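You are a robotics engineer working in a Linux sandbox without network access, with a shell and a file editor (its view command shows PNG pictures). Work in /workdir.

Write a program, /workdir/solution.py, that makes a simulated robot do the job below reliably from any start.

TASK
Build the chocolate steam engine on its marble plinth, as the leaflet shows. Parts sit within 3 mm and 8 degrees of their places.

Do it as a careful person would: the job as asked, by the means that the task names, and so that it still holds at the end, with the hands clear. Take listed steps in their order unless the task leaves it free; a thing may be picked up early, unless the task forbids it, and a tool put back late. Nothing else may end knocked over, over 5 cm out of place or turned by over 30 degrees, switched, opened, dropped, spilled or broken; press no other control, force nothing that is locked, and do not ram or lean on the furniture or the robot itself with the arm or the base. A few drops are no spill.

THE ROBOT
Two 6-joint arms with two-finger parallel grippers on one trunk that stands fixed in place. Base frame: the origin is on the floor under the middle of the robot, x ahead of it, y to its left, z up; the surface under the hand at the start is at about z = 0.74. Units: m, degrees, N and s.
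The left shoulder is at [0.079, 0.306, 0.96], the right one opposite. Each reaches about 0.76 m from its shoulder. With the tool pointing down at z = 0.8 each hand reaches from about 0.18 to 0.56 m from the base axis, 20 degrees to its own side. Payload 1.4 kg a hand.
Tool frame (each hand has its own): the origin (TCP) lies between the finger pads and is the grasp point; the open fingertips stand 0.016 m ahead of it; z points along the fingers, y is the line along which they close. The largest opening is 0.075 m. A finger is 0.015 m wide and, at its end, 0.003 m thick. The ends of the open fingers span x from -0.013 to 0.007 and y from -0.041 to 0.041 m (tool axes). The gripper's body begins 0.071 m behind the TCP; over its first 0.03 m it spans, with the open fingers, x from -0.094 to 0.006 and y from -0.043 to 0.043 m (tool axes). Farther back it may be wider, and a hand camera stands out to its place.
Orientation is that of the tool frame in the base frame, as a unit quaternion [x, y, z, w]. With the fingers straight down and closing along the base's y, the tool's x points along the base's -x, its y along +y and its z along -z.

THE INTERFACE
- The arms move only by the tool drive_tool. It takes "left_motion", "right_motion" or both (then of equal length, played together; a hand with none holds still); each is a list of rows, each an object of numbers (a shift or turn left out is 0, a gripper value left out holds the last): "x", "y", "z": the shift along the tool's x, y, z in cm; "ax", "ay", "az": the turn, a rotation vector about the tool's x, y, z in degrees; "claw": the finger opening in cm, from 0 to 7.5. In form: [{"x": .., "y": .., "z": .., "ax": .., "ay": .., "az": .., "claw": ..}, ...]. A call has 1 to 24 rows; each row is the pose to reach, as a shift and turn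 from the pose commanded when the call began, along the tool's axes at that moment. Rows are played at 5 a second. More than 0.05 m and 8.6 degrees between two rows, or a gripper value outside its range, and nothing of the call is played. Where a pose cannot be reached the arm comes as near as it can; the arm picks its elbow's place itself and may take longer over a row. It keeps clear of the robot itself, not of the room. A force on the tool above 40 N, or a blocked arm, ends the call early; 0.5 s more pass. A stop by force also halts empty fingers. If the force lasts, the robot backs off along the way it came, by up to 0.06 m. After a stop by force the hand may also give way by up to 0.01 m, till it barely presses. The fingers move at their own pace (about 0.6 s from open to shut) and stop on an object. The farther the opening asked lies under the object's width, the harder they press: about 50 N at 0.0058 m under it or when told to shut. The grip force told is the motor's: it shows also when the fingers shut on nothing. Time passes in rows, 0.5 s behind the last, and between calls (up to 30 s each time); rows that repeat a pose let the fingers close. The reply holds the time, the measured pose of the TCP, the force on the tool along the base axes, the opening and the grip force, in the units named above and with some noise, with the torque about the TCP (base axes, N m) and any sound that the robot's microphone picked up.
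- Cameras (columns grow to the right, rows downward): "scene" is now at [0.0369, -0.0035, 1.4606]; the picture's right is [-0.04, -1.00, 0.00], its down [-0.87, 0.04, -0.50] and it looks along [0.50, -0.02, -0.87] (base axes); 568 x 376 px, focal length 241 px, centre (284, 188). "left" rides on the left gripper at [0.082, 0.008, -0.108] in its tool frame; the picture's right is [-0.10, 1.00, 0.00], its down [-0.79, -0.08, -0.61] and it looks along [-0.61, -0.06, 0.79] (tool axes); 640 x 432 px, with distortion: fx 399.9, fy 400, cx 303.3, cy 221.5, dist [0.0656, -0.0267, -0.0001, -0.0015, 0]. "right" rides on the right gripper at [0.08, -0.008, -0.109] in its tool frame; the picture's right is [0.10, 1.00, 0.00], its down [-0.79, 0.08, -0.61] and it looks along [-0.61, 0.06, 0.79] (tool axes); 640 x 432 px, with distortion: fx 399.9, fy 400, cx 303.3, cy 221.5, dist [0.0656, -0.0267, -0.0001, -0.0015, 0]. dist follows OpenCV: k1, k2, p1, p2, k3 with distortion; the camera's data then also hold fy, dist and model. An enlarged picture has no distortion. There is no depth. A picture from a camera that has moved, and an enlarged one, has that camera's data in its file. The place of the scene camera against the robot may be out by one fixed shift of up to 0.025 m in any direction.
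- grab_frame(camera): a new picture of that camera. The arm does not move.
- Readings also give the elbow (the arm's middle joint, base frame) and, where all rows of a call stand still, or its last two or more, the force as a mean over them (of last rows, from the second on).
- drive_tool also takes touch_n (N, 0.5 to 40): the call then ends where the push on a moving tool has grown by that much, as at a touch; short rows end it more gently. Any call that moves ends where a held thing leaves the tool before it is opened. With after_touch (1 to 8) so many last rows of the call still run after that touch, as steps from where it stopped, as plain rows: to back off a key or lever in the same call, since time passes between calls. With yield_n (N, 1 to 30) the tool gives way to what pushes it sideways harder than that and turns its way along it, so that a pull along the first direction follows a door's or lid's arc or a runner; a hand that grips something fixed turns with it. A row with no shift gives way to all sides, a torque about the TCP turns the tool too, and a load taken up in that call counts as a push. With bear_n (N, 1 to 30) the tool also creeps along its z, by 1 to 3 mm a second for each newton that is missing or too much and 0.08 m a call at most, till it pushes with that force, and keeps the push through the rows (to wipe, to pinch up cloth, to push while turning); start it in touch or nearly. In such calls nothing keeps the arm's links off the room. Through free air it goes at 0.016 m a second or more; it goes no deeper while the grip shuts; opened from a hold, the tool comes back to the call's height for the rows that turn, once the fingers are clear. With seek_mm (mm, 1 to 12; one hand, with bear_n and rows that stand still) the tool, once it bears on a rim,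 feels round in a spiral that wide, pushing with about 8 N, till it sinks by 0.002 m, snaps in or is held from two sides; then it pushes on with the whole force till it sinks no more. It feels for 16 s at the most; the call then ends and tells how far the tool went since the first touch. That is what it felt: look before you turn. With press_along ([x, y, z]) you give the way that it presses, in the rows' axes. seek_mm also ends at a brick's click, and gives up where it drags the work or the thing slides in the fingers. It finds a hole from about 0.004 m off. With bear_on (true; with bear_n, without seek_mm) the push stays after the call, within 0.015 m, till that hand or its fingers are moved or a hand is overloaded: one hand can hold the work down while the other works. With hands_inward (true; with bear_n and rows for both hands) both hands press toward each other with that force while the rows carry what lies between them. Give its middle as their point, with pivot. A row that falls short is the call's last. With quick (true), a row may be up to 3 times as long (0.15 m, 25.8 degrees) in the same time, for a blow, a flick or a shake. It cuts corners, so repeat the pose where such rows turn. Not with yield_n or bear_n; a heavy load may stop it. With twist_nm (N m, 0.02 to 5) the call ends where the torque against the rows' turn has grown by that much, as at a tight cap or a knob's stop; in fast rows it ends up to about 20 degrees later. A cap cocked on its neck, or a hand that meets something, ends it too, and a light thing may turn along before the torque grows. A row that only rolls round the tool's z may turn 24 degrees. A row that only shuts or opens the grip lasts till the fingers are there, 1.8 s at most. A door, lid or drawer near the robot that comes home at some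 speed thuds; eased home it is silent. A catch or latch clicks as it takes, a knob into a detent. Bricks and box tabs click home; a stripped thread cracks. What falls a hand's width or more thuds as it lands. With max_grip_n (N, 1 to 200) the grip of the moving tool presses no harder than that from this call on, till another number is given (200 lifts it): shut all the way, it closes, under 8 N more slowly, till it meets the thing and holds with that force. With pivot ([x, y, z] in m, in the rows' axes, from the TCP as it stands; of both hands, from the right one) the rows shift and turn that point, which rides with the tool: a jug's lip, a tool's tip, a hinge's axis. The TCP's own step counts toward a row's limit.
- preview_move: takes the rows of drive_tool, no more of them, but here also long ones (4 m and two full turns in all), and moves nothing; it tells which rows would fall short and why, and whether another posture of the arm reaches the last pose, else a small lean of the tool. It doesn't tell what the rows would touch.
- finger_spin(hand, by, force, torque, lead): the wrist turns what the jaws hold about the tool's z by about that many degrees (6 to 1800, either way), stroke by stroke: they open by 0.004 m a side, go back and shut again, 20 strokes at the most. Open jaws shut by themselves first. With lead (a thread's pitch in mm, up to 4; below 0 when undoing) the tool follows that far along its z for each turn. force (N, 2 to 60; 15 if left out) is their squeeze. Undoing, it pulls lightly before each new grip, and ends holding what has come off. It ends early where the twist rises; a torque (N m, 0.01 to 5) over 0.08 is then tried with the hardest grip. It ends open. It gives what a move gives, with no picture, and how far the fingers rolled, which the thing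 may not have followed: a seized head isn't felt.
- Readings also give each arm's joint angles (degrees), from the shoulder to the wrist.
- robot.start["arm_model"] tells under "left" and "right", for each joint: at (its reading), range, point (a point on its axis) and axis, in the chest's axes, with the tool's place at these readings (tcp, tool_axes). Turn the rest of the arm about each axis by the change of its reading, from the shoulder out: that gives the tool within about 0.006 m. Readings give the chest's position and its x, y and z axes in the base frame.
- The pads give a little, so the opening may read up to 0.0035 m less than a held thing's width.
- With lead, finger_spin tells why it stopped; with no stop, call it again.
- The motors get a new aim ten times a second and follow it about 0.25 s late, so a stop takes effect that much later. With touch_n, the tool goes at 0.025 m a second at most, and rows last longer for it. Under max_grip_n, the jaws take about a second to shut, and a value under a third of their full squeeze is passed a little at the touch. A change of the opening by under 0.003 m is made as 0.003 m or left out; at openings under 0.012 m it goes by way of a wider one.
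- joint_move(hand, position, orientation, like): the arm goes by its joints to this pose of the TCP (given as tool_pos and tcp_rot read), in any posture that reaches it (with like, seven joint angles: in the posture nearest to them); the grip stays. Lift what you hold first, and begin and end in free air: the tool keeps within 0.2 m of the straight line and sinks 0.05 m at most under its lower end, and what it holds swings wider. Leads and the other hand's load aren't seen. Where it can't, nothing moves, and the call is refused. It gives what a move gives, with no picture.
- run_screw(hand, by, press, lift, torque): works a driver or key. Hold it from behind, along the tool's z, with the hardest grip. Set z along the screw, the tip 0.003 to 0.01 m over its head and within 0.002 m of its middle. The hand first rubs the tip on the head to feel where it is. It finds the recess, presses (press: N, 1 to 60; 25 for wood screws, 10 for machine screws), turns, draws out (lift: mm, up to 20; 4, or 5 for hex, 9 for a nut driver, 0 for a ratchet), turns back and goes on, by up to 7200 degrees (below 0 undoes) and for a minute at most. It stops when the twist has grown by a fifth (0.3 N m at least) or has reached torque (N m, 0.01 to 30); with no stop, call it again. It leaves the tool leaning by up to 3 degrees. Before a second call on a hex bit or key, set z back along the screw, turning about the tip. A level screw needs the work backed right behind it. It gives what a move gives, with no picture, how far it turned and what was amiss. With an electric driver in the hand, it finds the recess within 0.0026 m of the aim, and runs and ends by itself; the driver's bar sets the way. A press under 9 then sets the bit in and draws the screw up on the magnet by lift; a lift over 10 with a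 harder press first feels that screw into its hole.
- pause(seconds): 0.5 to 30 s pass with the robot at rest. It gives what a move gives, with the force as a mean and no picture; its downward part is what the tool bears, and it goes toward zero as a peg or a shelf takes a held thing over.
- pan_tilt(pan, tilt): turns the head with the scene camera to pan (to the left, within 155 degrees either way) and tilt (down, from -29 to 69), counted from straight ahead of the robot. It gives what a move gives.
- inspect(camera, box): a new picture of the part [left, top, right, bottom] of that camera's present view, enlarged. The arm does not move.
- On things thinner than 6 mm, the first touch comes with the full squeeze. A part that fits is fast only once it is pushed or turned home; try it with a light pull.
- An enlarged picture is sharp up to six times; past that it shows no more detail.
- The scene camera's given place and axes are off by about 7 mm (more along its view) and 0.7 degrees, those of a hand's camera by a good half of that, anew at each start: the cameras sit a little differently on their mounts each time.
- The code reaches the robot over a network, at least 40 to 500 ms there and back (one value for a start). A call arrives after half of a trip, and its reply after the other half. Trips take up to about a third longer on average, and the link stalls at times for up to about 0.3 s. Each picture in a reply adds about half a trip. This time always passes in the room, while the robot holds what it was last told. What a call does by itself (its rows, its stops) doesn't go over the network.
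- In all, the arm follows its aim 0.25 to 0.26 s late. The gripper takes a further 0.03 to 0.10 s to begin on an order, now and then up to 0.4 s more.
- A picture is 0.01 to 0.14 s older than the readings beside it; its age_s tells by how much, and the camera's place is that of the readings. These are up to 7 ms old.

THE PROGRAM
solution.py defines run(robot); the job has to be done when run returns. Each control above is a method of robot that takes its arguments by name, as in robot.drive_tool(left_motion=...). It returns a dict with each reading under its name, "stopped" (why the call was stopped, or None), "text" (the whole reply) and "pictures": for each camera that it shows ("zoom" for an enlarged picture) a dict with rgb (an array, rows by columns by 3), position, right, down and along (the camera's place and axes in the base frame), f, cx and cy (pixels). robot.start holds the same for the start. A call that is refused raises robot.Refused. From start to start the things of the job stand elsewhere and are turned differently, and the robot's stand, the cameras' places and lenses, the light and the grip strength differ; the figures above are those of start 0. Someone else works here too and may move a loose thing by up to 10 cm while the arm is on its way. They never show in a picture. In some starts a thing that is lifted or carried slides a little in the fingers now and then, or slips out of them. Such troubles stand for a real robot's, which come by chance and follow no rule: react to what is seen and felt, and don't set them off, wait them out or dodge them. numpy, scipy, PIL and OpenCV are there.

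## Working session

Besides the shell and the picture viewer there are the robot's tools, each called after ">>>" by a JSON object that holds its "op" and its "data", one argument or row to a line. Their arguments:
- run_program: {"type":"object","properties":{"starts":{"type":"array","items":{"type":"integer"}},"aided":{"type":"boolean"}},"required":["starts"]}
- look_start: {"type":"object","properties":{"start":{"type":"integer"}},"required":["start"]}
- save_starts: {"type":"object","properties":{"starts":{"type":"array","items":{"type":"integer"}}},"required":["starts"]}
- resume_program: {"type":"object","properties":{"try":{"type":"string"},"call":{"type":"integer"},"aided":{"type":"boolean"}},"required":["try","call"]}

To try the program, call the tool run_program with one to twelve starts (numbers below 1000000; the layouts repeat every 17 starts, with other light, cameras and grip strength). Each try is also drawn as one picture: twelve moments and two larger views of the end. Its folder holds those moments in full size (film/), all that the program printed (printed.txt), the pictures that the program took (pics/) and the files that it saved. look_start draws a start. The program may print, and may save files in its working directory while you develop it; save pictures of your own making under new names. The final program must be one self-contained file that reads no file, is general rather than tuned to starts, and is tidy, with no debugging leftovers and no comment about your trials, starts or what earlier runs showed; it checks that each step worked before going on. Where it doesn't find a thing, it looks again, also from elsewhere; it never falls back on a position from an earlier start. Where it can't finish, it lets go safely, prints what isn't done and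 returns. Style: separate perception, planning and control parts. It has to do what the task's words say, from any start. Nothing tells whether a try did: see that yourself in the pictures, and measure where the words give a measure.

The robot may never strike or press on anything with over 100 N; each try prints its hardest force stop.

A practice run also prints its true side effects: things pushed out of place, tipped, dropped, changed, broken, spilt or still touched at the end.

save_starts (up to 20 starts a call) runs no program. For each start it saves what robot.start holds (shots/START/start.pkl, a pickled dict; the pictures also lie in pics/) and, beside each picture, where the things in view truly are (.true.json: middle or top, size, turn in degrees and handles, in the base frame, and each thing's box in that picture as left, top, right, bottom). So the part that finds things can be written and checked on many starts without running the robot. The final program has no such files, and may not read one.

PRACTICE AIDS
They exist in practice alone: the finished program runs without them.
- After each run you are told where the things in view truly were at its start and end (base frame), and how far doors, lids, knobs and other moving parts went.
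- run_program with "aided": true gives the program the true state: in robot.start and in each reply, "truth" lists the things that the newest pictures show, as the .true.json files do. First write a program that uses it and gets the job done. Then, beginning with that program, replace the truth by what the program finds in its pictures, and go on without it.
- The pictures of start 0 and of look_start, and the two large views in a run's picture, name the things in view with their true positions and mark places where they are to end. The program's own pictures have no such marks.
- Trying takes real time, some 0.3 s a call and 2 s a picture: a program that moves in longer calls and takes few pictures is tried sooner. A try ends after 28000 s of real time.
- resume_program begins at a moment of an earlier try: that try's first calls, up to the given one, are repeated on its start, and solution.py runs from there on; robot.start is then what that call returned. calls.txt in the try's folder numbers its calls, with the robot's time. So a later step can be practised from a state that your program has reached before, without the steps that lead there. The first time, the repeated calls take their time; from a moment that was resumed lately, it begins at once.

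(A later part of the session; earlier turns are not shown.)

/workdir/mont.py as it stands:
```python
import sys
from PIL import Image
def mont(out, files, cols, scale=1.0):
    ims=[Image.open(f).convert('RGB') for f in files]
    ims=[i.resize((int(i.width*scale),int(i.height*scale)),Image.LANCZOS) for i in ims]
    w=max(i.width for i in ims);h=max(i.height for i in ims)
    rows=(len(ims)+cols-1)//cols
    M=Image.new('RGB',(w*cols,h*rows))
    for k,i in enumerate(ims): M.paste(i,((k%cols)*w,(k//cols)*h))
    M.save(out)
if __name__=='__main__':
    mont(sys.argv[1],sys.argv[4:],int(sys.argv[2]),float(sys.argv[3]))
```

View /workdir/tmp/a.png

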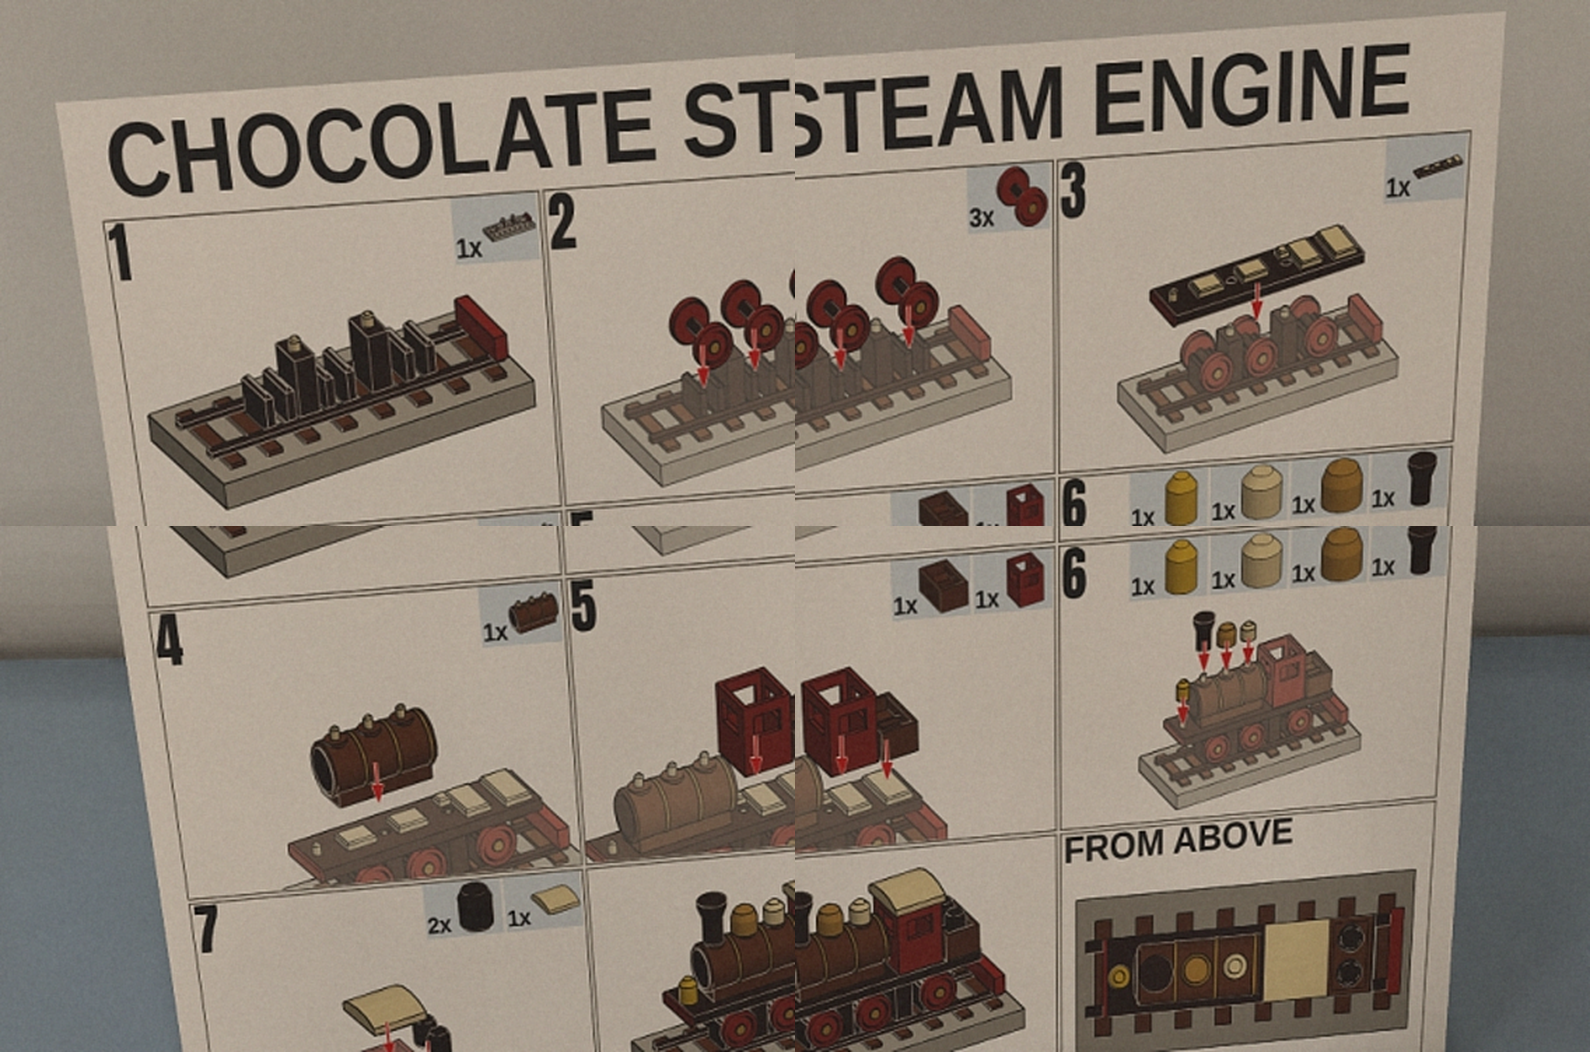

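View /workdir/tmp/b.png

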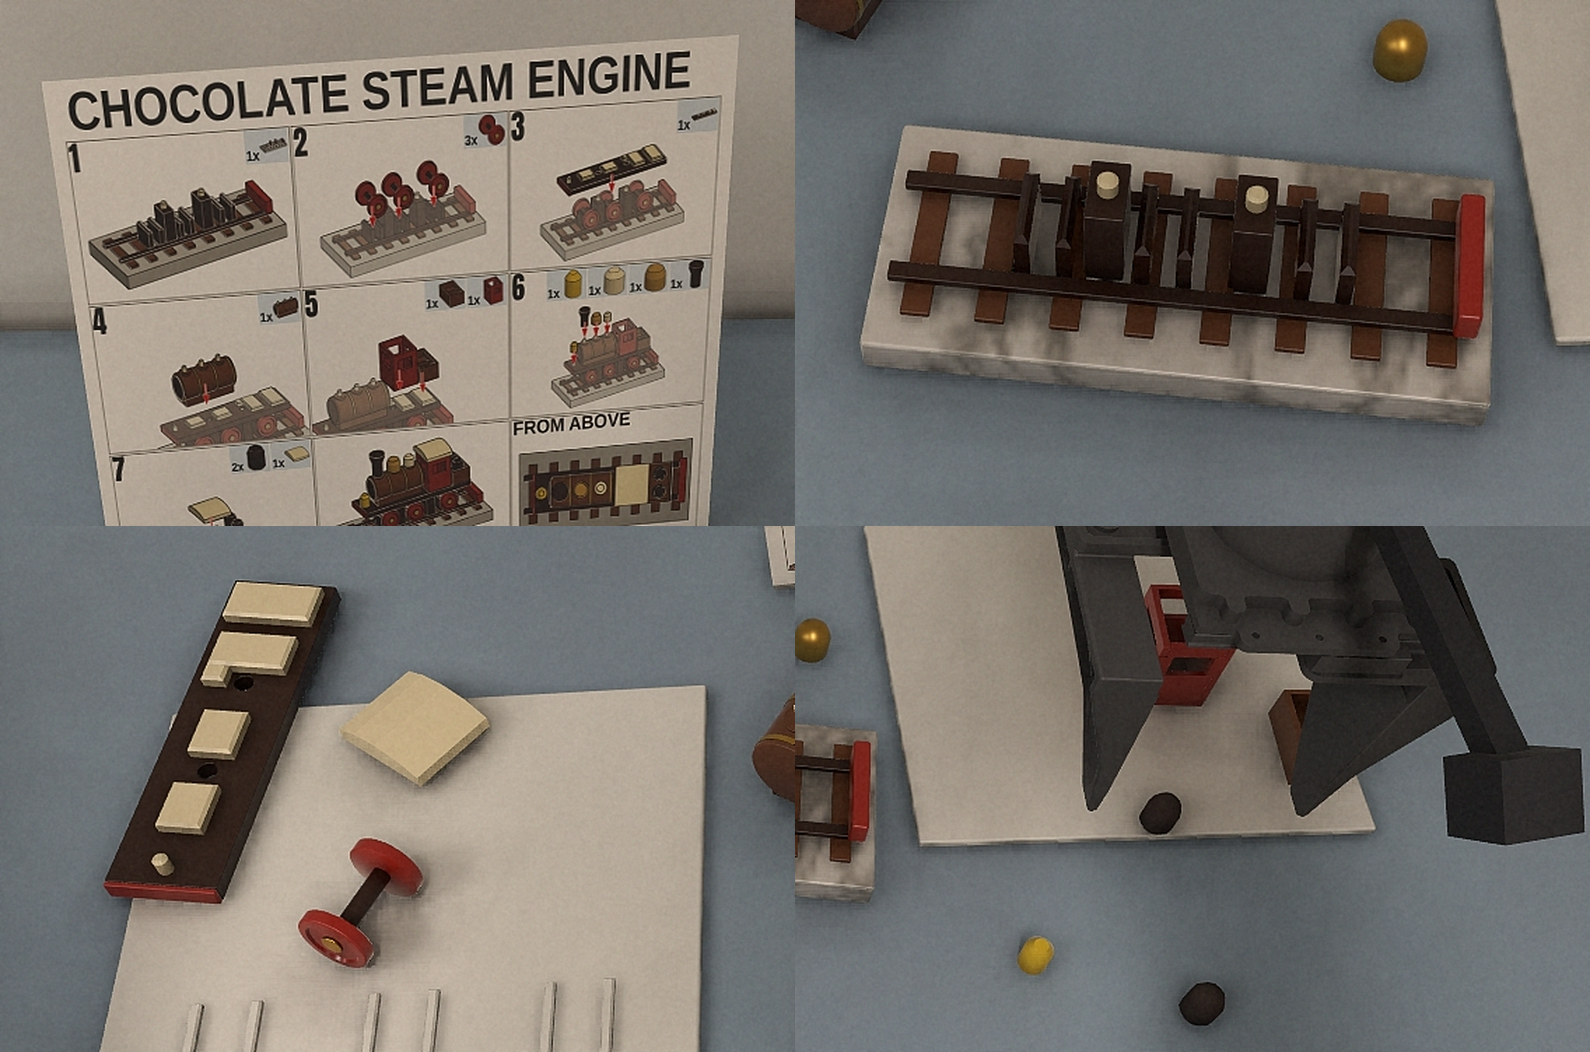

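```bash
cd /workdir; python3 - <<'E'
import json,glob
for s in range(17):
    th={}
    for c in ['scene','left','right']:
        for t in json.load(open(f'shots/{s}/pics/000_{c}.true.json'))['things']:
            th[(t['name'],tuple(t['centre']))]=t
    print('--',s,len(th))
    print('; '.join(f"{t['name'].replace('chocolate ','')[:9]} {t['centre'][0]:.2f},{t['centre'][1]:.2f},{t['centre'][2]:.3f} y{t['yaw']:.0f}"+(f" T{t['tilt']}" if t['tilt'] else '') for k,t in sorted(th.items())))
sz={}
for s in range(17):
    for c in ['scene','left','right']:
        for t in json.load(open(f'shots/{s}/pics/000_{c}.true.json'))['things']:
            sz.setdefault(t['name'],set()).add(tuple(t['size']))
print(sz)
E
python3 mont.py tmp/a.png 3 1 shots/{0,1,2,3,4,5,6,7,8}/pics/000_scene.png; python3 mont.py tmp/b.png 3 1 shots/{9,10,11,12,13,14,15,16}/pics/000_scene.png
```

```text
-- 0 15
cab roof 0.68,0.28,0.755 y143; boiler 0.67,0.07,0.768 y153; cab 0.57,-0.38,0.774 y86; footplate 0.68,0.38,0.755 y-7; lamp 0.38,-0.26,0.750 y96; wheelset 0.29,0.06,0.757 y-167; wheelset 0.33,0.33,0.757 y-22 T76; wheelset 0.56,0.29,0.763 y-113; coal bunk 0.51,-0.45,0.758 y-93; coal truf 0.35,-0.35,0.752 y6; coal truf 0.46,-0.35,0.758 y-68; marble tr 0.49,-0.06,0.774 y-99; parts boa 0.58,0.27,0.745 y-88; parts boa 0.58,-0.34,0.743 y-90; steam dom 0.60,-0.16,0.751 y129
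-- 1 16
cab roof 0.55,0.48,0.755 y-106; boiler 0.75,0.36,0.768 y57; cab 0.62,0.04,0.768 y172; footplate 0.52,0.30,0.755 y84; funnel 0.66,-0.43,0.758 y-17; lamp 0.31,-0.15,0.750 y13; wheelset 0.29,0.24,0.757 y-53; wheelset 0.33,0.34,0.757 y-168; wheelset 0.38,0.22,0.757 y154; coal bunk 0.40,-0.17,0.756 y-61 T8; coal truf 0.36,-0.08,0.752 y-12; coal truf 0.54,0.11,0.752 y116; marble tr 0.36,0.12,0.774 y-1; parts boa 0.54,-0.23,0.743 y-92; sand dome 0.61,-0.15,0.754 y-103; steam dom 0.72,-0.28,0.751 y16
-- 2 16
cab roof 0.64,0.52,0.755 y-94; boiler 0.39,0.28,0.768 y93; cab 0.46,-0.15,0.771 y115 T7; footplate 0.76,0.41,0.754 y-171 T3; funnel 0.53,-0.18,0.764 y-173; lamp 0.52,-0.33,0.756 y-120; wheelset 0.34,0.47,0.757 y163; wheelset 0.50,0.38,0.763 y31; wheelset 0.60,0.45,0.763 y-179; coal bunk 0.75,-0.15,0.756 y-117 T7; coal truf 0.65,-0.35,0.749 y176 T90; coal truf 0.77,-0.29,0.752 y161; marble tr 0.48,0.10,0.774 y92; parts boa 0.60,0.40,0.745 y-90; sand dome 0.49,-0.07,0.754 y54; steam dom 0.54,-0.42,0.751 y-57
-- 3 16
cab roof 0.52,0.58,0.749 y123; boiler 0.69,0.10,0.768 y169; cab 0.58,0.09,0.768 y-46; footplate 0.58,0.40,0.755 y-90; funnel 0.35,0.02,0.758 y-106; wheelset 0.48,0.26,0.760 y144 T12; wheelset 0.49,0.49,0.763 y154 T9; wheelset 0.68,0.20,0.757 y-56; coal bunk 0.49,-0.09,0.756 y-171 T8; coal truf 0.51,0.02,0.752 y10; coal truf 0.56,-0.18,0.758 y-164; marble tr 0.40,0.14,0.774 y7; parts boa 0.57,-0.23,0.743 y-78; parts boa 0.58,0.40,0.745 y-90; sand dome 0.55,-0.02,0.748 y-136; steam dom 0.59,-0.10,0.757 y77
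-- 4 16
cab roof 0.66,0.52,0.755 y147; boiler 0.35,0.12,0.768 y-125; cab 0.51,-0.35,0.774 y106; footplate 0.70,0.40,0.755 y-15; funnel 0.47,-0.25,0.764 y-95; lamp 0.42,-0.21,0.750 y103; wheelset 0.33,0.29,0.757 y-167; wheelset 0.50,0.22,0.757 y42 T135; wheelset 0.54,0.12,0.757 y-152; coal bunk 0.74,-0.25,0.755 y114 T7; coal truf 0.50,0.18,0.752 y-170; coal truf 0.55,-0.25,0.758 y42; marble tr 0.64,0.09,0.774 y89; parts boa 0.59,0.41,0.745 y-87; sand dome 0.59,-0.09,0.754 y176; steam dom 0.46,-0.15,0.757 y118
-- 5 16
cab roof 0.61,0.04,0.749 y-8; boiler 0.64,0.31,0.772 y146 T6; cab 0.64,-0.14,0.768 y-92; footplate 0.61,0.44,0.754 y-8 T3; funnel 0.40,-0.39,0.764 y41; lamp 0.53,-0.27,0.756 y-126; wheelset 0.34,0.01,0.757 y-161; wheelset 0.36,0.33,0.763 y-173 T50; wheelset 0.42,0.13,0.760 y-81 T8; coal truf 0.54,-0.47,0.758 y-77; coal truf 0.55,-0.53,0.758 y173; marble tr 0.50,-0.05,0.774 y-92; parts boa 0.47,-0.38,0.743 y-108; parts boa 0.49,0.28,0.745 y-77; sand dome 0.46,-0.26,0.754 y17; steam dom 0.39,-0.05,0.751 y143
-- 6 16
cab roof 0.72,0.47,0.749 y-118; boiler 0.39,0.34,0.772 y110 T8; cab 0.55,-0.05,0.773 y-76 T12; footplate 0.53,0.35,0.755 y-90; funnel 0.62,-0.22,0.764 y-159; lamp 0.41,-0.21,0.756 y80; wheelset 0.29,0.49,0.757 y-156; wheelset 0.35,0.20,0.757 y105; wheelset 0.48,0.19,0.760 y-170 T8; coal bunk 0.49,-0.26,0.758 y-164; coal truf 0.52,-0.12,0.758 y-60; marble tr 0.47,0.06,0.774 y-6; parts boa 0.53,0.34,0.745 y-90; parts boa 0.54,-0.19,0.743 y-85; sand dome 0.45,-0.35,0.749 y-169 T90; steam dom 0.43,-0.41,0.751 y54
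-- 7 15
cab roof 0.74,0.31,0.755 y-16; boiler 0.78,0.42,0.773 y-116 T9; cab 0.72,0.04,0.768 y22; footplate 0.39,0.24,0.749 y-121; funnel 0.59,-0.35,0.764 y-7; wheelset 0.42,0.43,0.757 y-156; wheelset 0.49,0.54,0.757 y-34; wheelset 0.53,0.15,0.757 y-87; coal bunk 0.50,-0.25,0.758 y71; coal truf 0.51,-0.18,0.758 y157; coal truf 0.78,-0.38,0.752 y-91; marble tr 0.52,0.03,0.774 y-7; parts boa 0.64,0.34,0.745 y-91; sand dome 0.51,-0.08,0.748 y-89; steam dom 0.65,-0.31,0.757 y105
-- 8 16
cab roof 0.46,0.37,0.749 y0; boiler 0.71,0.55,0.774 y70; cab 0.58,0.21,0.768 y-74; footplate 0.59,0.64,0.754 y74 T3; funnel 0.33,0.07,0.758 y-144; lamp 0.65,-0.05,0.756 y62; wheelset 0.41,0.51,0.757 y-132; wheelset 0.62,0.45,0.763 y-149; wheelset 0.63,0.29,0.757 y-79 T160; coal bunk 0.52,-0.31,0.752 y135; coal truf 0.48,-0.03,0.758 y25; coal truf 0.51,0.09,0.758 y-179; marble tr 0.38,0.22,0.774 y-4; parts boa 0.59,-0.03,0.743 y-92; parts boa 0.60,0.49,0.745 y-87; steam dom 0.51,0.04,0.757 y-34
-- 9 16
cab roof 0.64,0.45,0.755 y-78; boiler 0.58,0.14,0.768 y93; cab 0.47,0.04,0.768 y39; footplate 0.53,0.44,0.755 y-83; funnel 0.47,-0.28,0.764 y60; lamp 0.45,-0.03,0.750 y-164; wheelset 0.40,0.32,0.760 y-90 T8; wheelset 0.42,0.48,0.763 y-5; wheelset 0.74,0.47,0.757 y117; coal bunk 0.45,-0.12,0.758 y-175; coal truf 0.44,-0.34,0.758 y-95; coal truf 0.55,-0.01,0.752 y85; marble tr 0.39,0.17,0.774 y6; parts boa 0.51,-0.24,0.743 y-91; sand dome 0.37,-0.22,0.751 y23 T26; steam dom 0.73,-0.14,0.751 y49
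-- 10 16
cab roof 0.34,0.51,0.749 y-173; boiler 0.74,0.40,0.768 y-53; cab 0.81,-0.22,0.768 y149; footplate 0.63,0.21,0.755 y86; funnel 0.48,-0.44,0.751 y-167 T82; lamp 0.64,-0.10,0.750 y-14; wheelset 0.28,0.40,0.757 y148; wheelset 0.37,0.12,0.757 y48; wheelset 0.52,0.42,0.763 y0; coal bunk 0.62,-0.02,0.752 y108; coal truf 0.51,-0.26,0.758 y139; coal truf 0.60,-0.24,0.758 y107; marble tr 0.48,0.04,0.774 y-93; parts boa 0.55,0.32,0.745 y-86; sand dome 0.35,-0.16,0.748 y162; steam dom 0.27,-0.23,0.751 y-17
-- 11 14
boiler 0.69,0.51,0.772 y157 T5; cab 0.54,-0.13,0.774 y-102; footplate 0.53,0.44,0.755 y-91; funnel 0.47,-0.15,0.764 y-169; lamp 0.34,-0.05,0.750 y158; wheelset 0.31,0.48,0.757 y-120; wheelset 0.63,0.23,0.757 y157; coal bunk 0.41,-0.20,0.758 y-88; coal truf 0.38,-0.08,0.749 y83 T90; coal truf 0.58,0.04,0.752 y55; marble tr 0.40,0.14,0.774 y-121; parts boa 0.53,-0.14,0.743 y-90; sand dome 0.34,-0.13,0.748 y-164; steam dom 0.50,-0.27,0.757 y38
-- 12 15
cab roof 0.61,0.17,0.749 y112; boiler 0.33,0.35,0.768 y-122; cab 0.51,0.09,0.768 y52; footplate 0.66,0.48,0.755 y11 T3; funnel 0.53,-0.05,0.764 y-123; wheelset 0.39,0.58,0.760 y94 T8; wheelset 0.47,0.63,0.757 y-146; wheelset 0.63,0.32,0.760 y-151 T8; coal bunk 0.52,-0.28,0.758 y-89; coal truf 0.35,-0.27,0.758 y-37; coal truf 0.64,-0.25,0.752 y-86; marble tr 0.35,0.14,0.774 y-96; parts boa 0.46,-0.18,0.743 y-88; parts boa 0.53,0.45,0.745 y-90; steam dom 0.40,-0.11,0.757 y-87
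-- 13 16
cab roof 0.61,0.13,0.749 y-71; boiler 0.54,0.40,0.774 y-21; cab 0.40,-0.32,0.774 y-44; footplate 0.29,0.27,0.749 y80; funnel 0.51,-0.27,0.764 y129; lamp 0.47,-0.17,0.756 y-4; wheelset 0.36,0.51,0.757 y59; wheelset 0.52,0.22,0.760 y-29 T12; wheelset 0.72,0.37,0.757 y-65; coal bunk 0.65,-0.41,0.755 y-31 T6; coal truf 0.43,-0.37,0.758 y143; coal truf 0.72,-0.19,0.752 y-31; marble tr 0.38,0.05,0.774 y-4; parts boa 0.53,0.34,0.745 y-90; sand dome 0.49,-0.38,0.754 y-51; steam dom 0.65,0.05,0.751 y-159
-- 14 16
cab roof 0.75,0.40,0.749 y84; boiler 0.46,0.62,0.768 y-159; cab 0.47,-0.27,0.774 y-11; footplate 0.53,0.43,0.755 y-89; funnel 0.57,0.01,0.758 y88; wheelset 0.29,0.43,0.757 y137; wheelset 0.37,0.10,0.757 y-87; wheelset 0.64,0.17,0.757 y-150; coal bunk 0.47,-0.03,0.758 y126; coal truf 0.30,-0.05,0.752 y100; coal truf 0.43,-0.17,0.758 y98; marble tr 0.49,0.15,0.774 y-90; parts boa 0.53,0.43,0.745 y-89; parts boa 0.55,-0.15,0.743 y-88; sand dome 0.39,-0.23,0.748 y-16; steam dom 0.40,0.20,0.751 y133
-- 15 16
cab roof 0.34,0.14,0.749 y-41; boiler 0.64,-0.02,0.768 y-84; cab 0.49,-0.29,0.774 y-94; footplate 0.54,0.26,0.755 y-89; funnel 0.37,-0.35,0.758 y1; wheelset 0.29,0.27,0.757 y-57; wheelset 0.33,-0.00,0.757 y-12; wheelset 0.51,0.43,0.757 y71; coal bunk 0.48,-0.49,0.756 y-154 T8; coal truf 0.45,-0.23,0.758 y-166; coal truf 0.55,-0.49,0.749 y-7 T90; marble tr 0.53,-0.05,0.774 y-94; parts boa 0.54,0.26,0.745 y-89; parts boa 0.56,-0.34,0.743 y-90; sand dome 0.65,-0.15,0.748 y-72; steam dom 0.67,-0.20,0.754 y-142 T18
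-- 16 15
cab roof 0.79,0.23,0.749 y16; boiler 0.71,0.34,0.773 y166 T6; cab 0.43,-0.41,0.773 y-57 T10; footplate 0.57,0.36,0.755 y86; funnel 0.71,-0.29,0.751 y103 T83; lamp 0.35,-0.29,0.750 y129; wheelset 0.34,0.29,0.757 y-155; wheelset 0.39,0.39,0.757 y-94; wheelset 0.59,0.10,0.757 y68 T135; coal truf 0.43,-0.10,0.752 y-75; coal truf 0.55,-0.24,0.758 y-30; marble tr 0.54,0.03,0.774 y175; parts boa 0.56,-0.31,0.743 y-90; parts boa 0.58,0.28,0.745 y-87; steam dom 0.74,-0.31,0.751 y152
{'marble track plinth': {(0.25, 0.11, 0.069)}, 'chocolate wheelset': {(0.034, 0.051, 0.034)}, 'chocolate footplate': {(0.202, 0.054, 0.018)}, 'chocolate boiler': {(0.092, 0.042, 0.057)}, 'steam dome': {(0.023, 0.023, 0.022)}, 'chocolate lamp': {(0.016, 0.016, 0.021)}, 'chocolate cab': {(0.042, 0.048, 0.056)}, 'cab roof': {(0.048, 0.054, 0.018)}, 'coal bunker': {(0.032, 0.053, 0.024)}, 'coal truffle': {(0.02, 0.02, 0.024)}, 'parts board': {(0.27, 0.25, 0.01), (0.27, 0.25, 0.006)}, 'chocolate funnel': {(0.026, 0.026, 0.037)}, 'sand dome': {(0.018, 0.018, 0.017)}}
```

View /workdir/tmp/a.png

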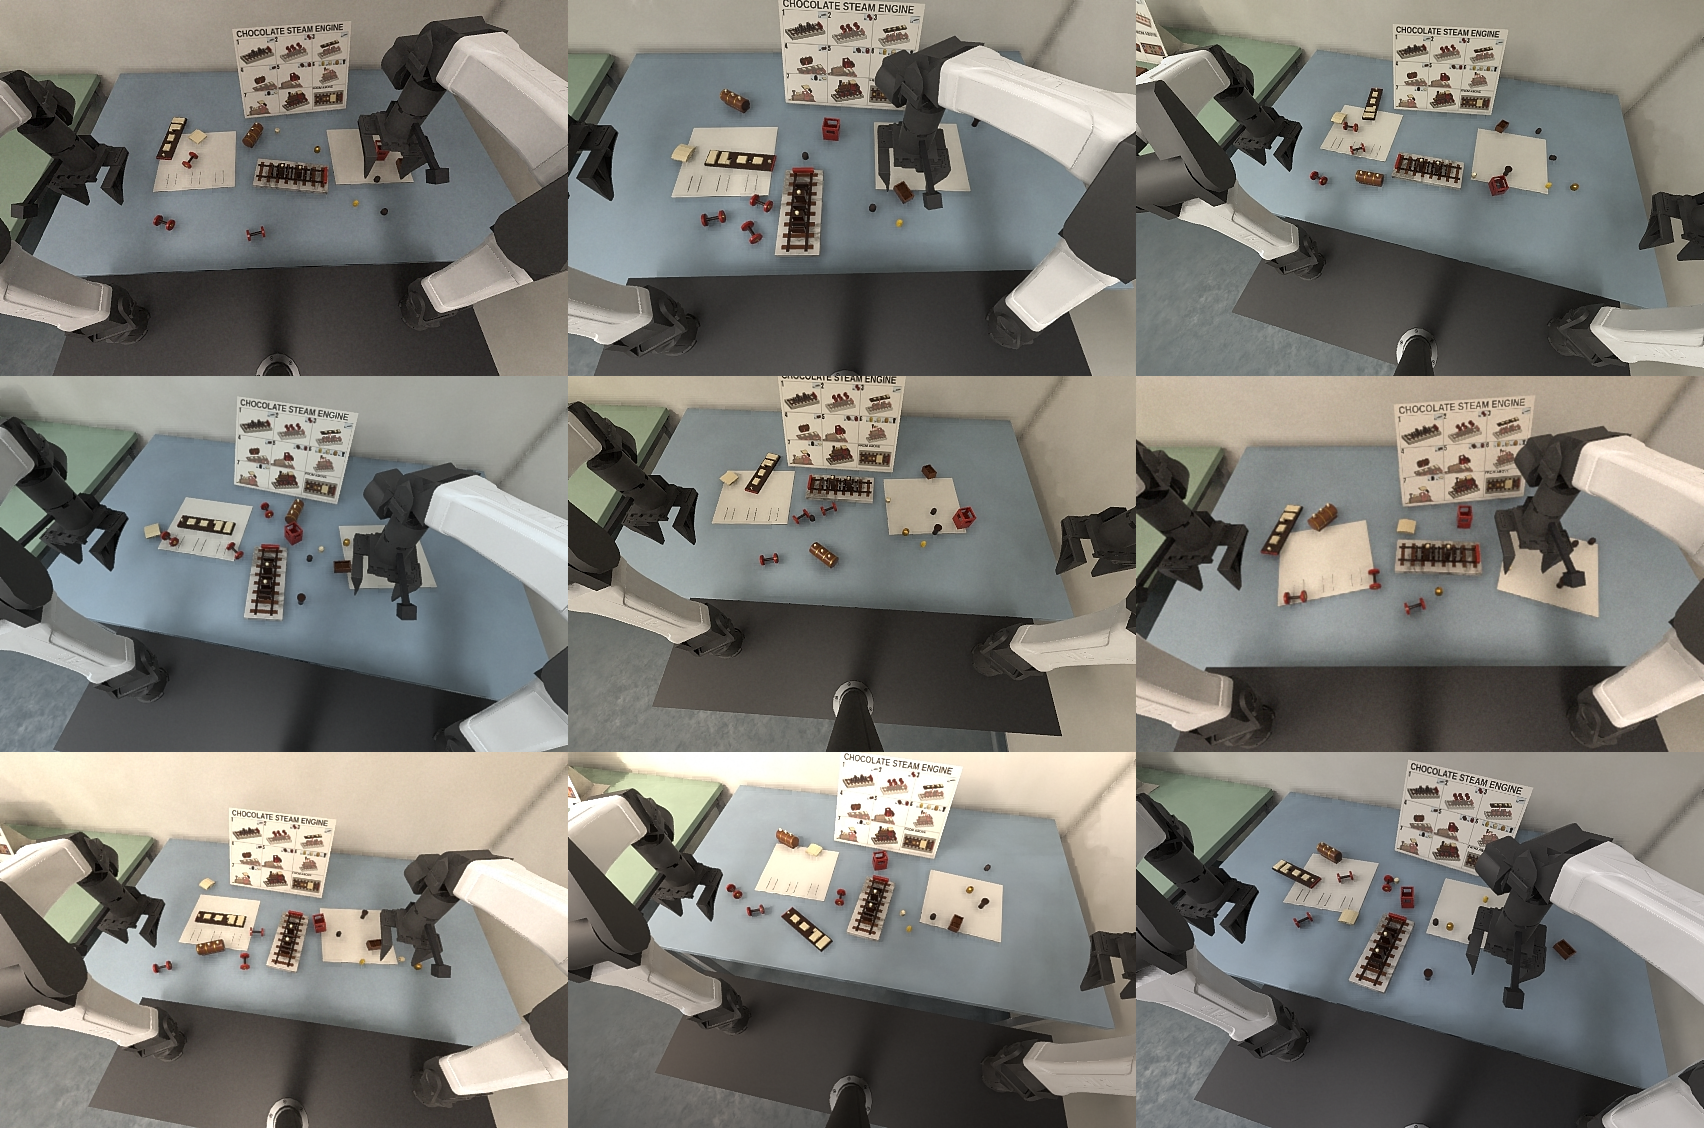

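View /workdir/tmp/b.png

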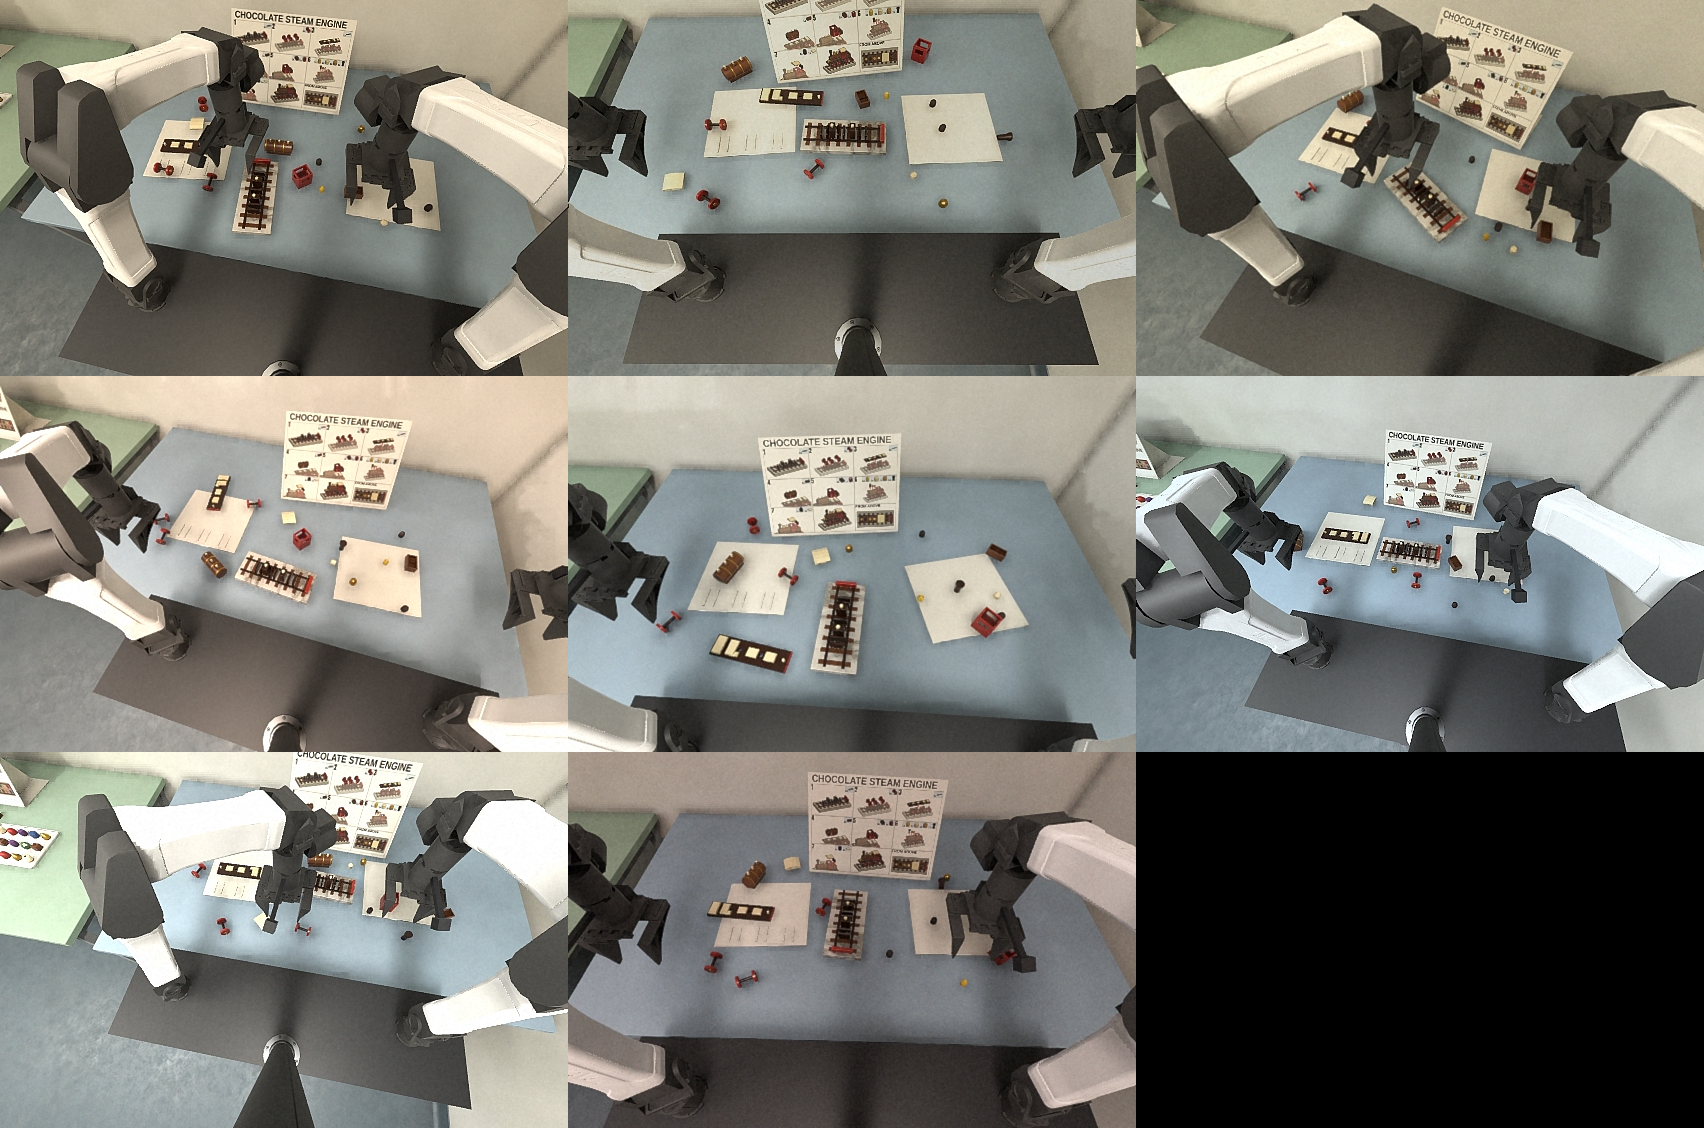

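```bash
cd /workdir
cat > solution.py <<'E'
import numpy as np, time
def run(robot):
    def show(tag,r,t0):
        print('==',tag,'real',round(time.time()-t0,2),list(r.get('pictures',{}).keys()),[k for k in r.keys()]); print(r['text'])
    t=time.time(); r=robot.drive_tool(left_motion=[{'z':2},{'z':4},{'z':4}]); show('drive L',r,t)
    t=time.time(); r=robot.drive_tool(left_motion=[{'z':-2},{'z':-4}],right_motion=[{'z':-2},{'z':-4}]); show('drive LR',r,t)
    t=time.time(); r=robot.pause(seconds=0.5); show('pause',r,t)
    t=time.time(); r=robot.joint_move(hand='left',position=[0.35,0.3,0.95],orientation=[0,1,0,0]); show('jm',r,t)
    t=time.time(); r=robot.joint_move(hand='left',position=[0.352,0.3,0.95],orientation=[0,1,0,0]); show('jm',r,t)
    t=time.time(); r=robot.pan_tilt(pan=10,tilt=55); show('pt',r,t)
    t=time.time(); r=robot.grab_frame(camera='left'); show('grab',r,t)
    t=time.time(); r=robot.inspect(camera='left',box=[200,100,420,250]); show('insp',r,t)
    print({k:(v if k!='rgb' else v.shape) for k,v in r['pictures']['zoom'].items()})
    t=time.time(); r=robot.preview_move(left_motion=[{'x':-40}]); show('prev',r,t)
    t=time.time(); r=robot.drive_tool(left_motion=[{'claw':0}],max_grip_n=5); show('claw',r,t)
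    t=time.time(); r=robot.drive_tool(left_motion=[{'z':1}],touch_n=5); show('touch',r,t)
    t=time.time(); a=np.random.rand(1000,1000); [a@a for _ in range(5)]; print('matmul',time.time()-t)
    import os; print(os.cpu_count())
E
```

```text
(no output)
```

>>> {"op": "run_program", "data": {
  "starts": [0]
}}

```text
start 0: the program ran to its end; ended at 13 s after 11 calls; force stops 0; side effects: none; picture: runs/004_start0/film.png
truly, at the start (base frame, m): marble track plinth middle [0.492, -0.061, 0.774], turned -99.0 degrees; chocolate wheelset middle [0.56, 0.29, 0.763], turned -113.0 degrees; chocolate wheelset middle [0.287, 0.057, 0.757], turned -167.0 degrees; chocolate wheelset middle [0.332, 0.334, 0.757], turned -22.0 degrees; chocolate footplate middle [0.678, 0.377, 0.755], turned -7.0 degrees; chocolate boiler middle [0.669, 0.073, 0.768], turned 153.0 degrees; steam dome middle [0.605, -0.163, 0.751], turned 129.0 degrees; chocolate lamp middle [0.379, -0.262, 0.75], turned 96.0 degrees; chocolate cab middle [0.572, -0.379, 0.774], turned 86.0 degrees; cab roof middle [0.675, 0.283, 0.755], turned 143.0 degrees; coal bunker middle [0.513, -0.453, 0.758], turned -93.0 degrees; coal truffle middle [0.346, -0.347, 0.752], turned 6.0 degrees; coal truffle middle [0.464, -0.35, 0.758], turned -68.0 degrees; parts board middle [0.578, 0.271, 0.745], turned -88.0 degrees; parts board middle [0.58, -0.345, 0.743], turned -90.0 degrees
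truly, at the end (base frame, m): marble track plinth middle [0.492, -0.061, 0.774], turned -99.0 degrees; chocolate wheelset middle [0.56, 0.29, 0.763], turned -113.0 degrees; chocolate wheelset middle [0.287, 0.057, 0.757], turned -167.0 degrees; chocolate wheelset middle [0.332, 0.334, 0.757], turned -22.0 degrees; chocolate footplate middle [0.678, 0.377, 0.755], turned -7.0 degrees; chocolate boiler middle [0.669, 0.073, 0.768], turned 153.0 degrees; steam dome middle [0.605, -0.163, 0.751], turned 129.0 degrees; chocolate lamp middle [0.379, -0.262, 0.75], turned 96.0 degrees; chocolate cab middle [0.572, -0.379, 0.774], turned 86.0 degrees; cab roof middle [0.675, 0.283, 0.755], turned 143.0 degrees; coal bunker middle [0.513, -0.453, 0.758], turned -93.0 degrees; coal truffle middle [0.346, -0.347, 0.752], turned 6.0 degrees; coal truffle middle [0.464, -0.35, 0.758], turned -68.0 degrees; parts board middle [0.578, 0.271, 0.745], turned -88.0 degrees; parts board middle [0.58, -0.345, 0.743], turned -90.0 degrees
gap', 'left_grasp_force', 'left_joint angles', 'left_elbow', 'right_tool_pos', 'right_tcp_rot', 'right_ft_force', 'right_mean force', 'right_wrist_torque', 'right_finger_gap', 'right_grasp_force', 'right_joint angles', 'right_elbow', "left joints allow a turn about the tool's z of", 'chest position', 'chest axes', 'head pan, tilt', 'pictures']
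t: 12.2
left_tool_pos: [0.3522, 0.3004, 0.9503]
left_tcp_rot: [-0.002, 1.0, 0.0, 0.0]
left_ft_force: [-0.7, 0.0, 0.1]
left_mean force: [-0.41, 0.04, -0.11]
left_wrist_torque: [-0.02, 0.0, 0.02]
left_finger_gap: 0.0
left_grasp_force: 0.0
left_joint angles: [-0.1, 14.3, 0.0, 95.2, 70.5, 90.0, 0.2]
left_elbow: [0.1451, 0.3, 1.2161]
right_tool_pos: [0.3132, -0.2393, 1.0313]
right_tcp_rot: [0.001, 1.0, 0.003, -0.001]
right_ft_force: [-0.7, 0.0, -1.1]
right_mean force: [-0.68, -0.07, -0.55]
right_wrist_torque: [0.02, -0.02, 0.05]
right_finger_gap: 0.075
right_grasp_force: 0.0
right_joint angles: [11.3, 7.9, 0.0, 84.5, 87.7, 89.7, 11.4]
right_elbow: [0.1151, -0.2889, 1.2221]
left joints allow a turn about the tool's z of: [120.0, -120.0]
chest position: [0.0, -0.0002, 0.9599]
chest axes: [[1.0, 0.0, 0.0], [0.0, 1.0, 0.0], [0.0, 0.0, 1.0]]
head pan, tilt: [10.0, 54.9]
== touch real 0.62 [] ['stopped', 'text', 't', 'left_tool_pos', 'left_tcp_rot', 'left_ft_force', 'left_wrist_torque', 'left_finger_gap', 'left_grasp_force', 'left_joint angles', 'left_elbow', 'right_tool_pos', 'right_tcp_rot', 'right_ft_force', 'right_wrist_torque', 'right_finger_gap', 'right_grasp_force', 'right_joint angles', 'right_elbow', "left joints allow a turn about the tool's z of", 'chest position', 'chest axes', 'head pan, tilt', 'pictures']
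t: 13.2
left_tool_pos: [0.3521, 0.3006, 0.9415]
left_tcp_rot: [-0.003, 1.0, 0.0, 0.002]
left_ft_force: [-2.3, -0.2, 0.7]
left_wrist_torque: [-0.03, 0.01, 0.0]
left_finger_gap: 0.0
left_grasp_force: 0.0
left_joint angles: [-0.1, 14.4, 0.0, 97.1, 68.4, 90.0, 0.2]
left_elbow: [0.1451, 0.3, 1.2161]
right_tool_pos: [0.3132, -0.2393, 1.0313]
right_tcp_rot: [0.001, 1.0, 0.003, -0.001]
right_ft_force: [-0.1, 0.4, 0.2]
right_wrist_torque: [-0.03, 0.01, 0.0]
right_finger_gap: 0.075
right_grasp_force: 0.1
right_joint angles: [11.3, 7.9, 0.0, 84.5, 87.7, 89.7, 11.4]
right_elbow: [0.1151, -0.2889, 1.2221]
left joints allow a turn about the tool's z of: [120.0, -120.0]
chest position: [0.0, -0.0002, 0.9599]
chest axes: [[1.0, 0.0, 0.0], [0.0, 1.0, 0.0], [0.0, 0.0, 1.0]]
head pan, tilt: [10.0, 54.9]
matmul 0.1628732681274414
2
```

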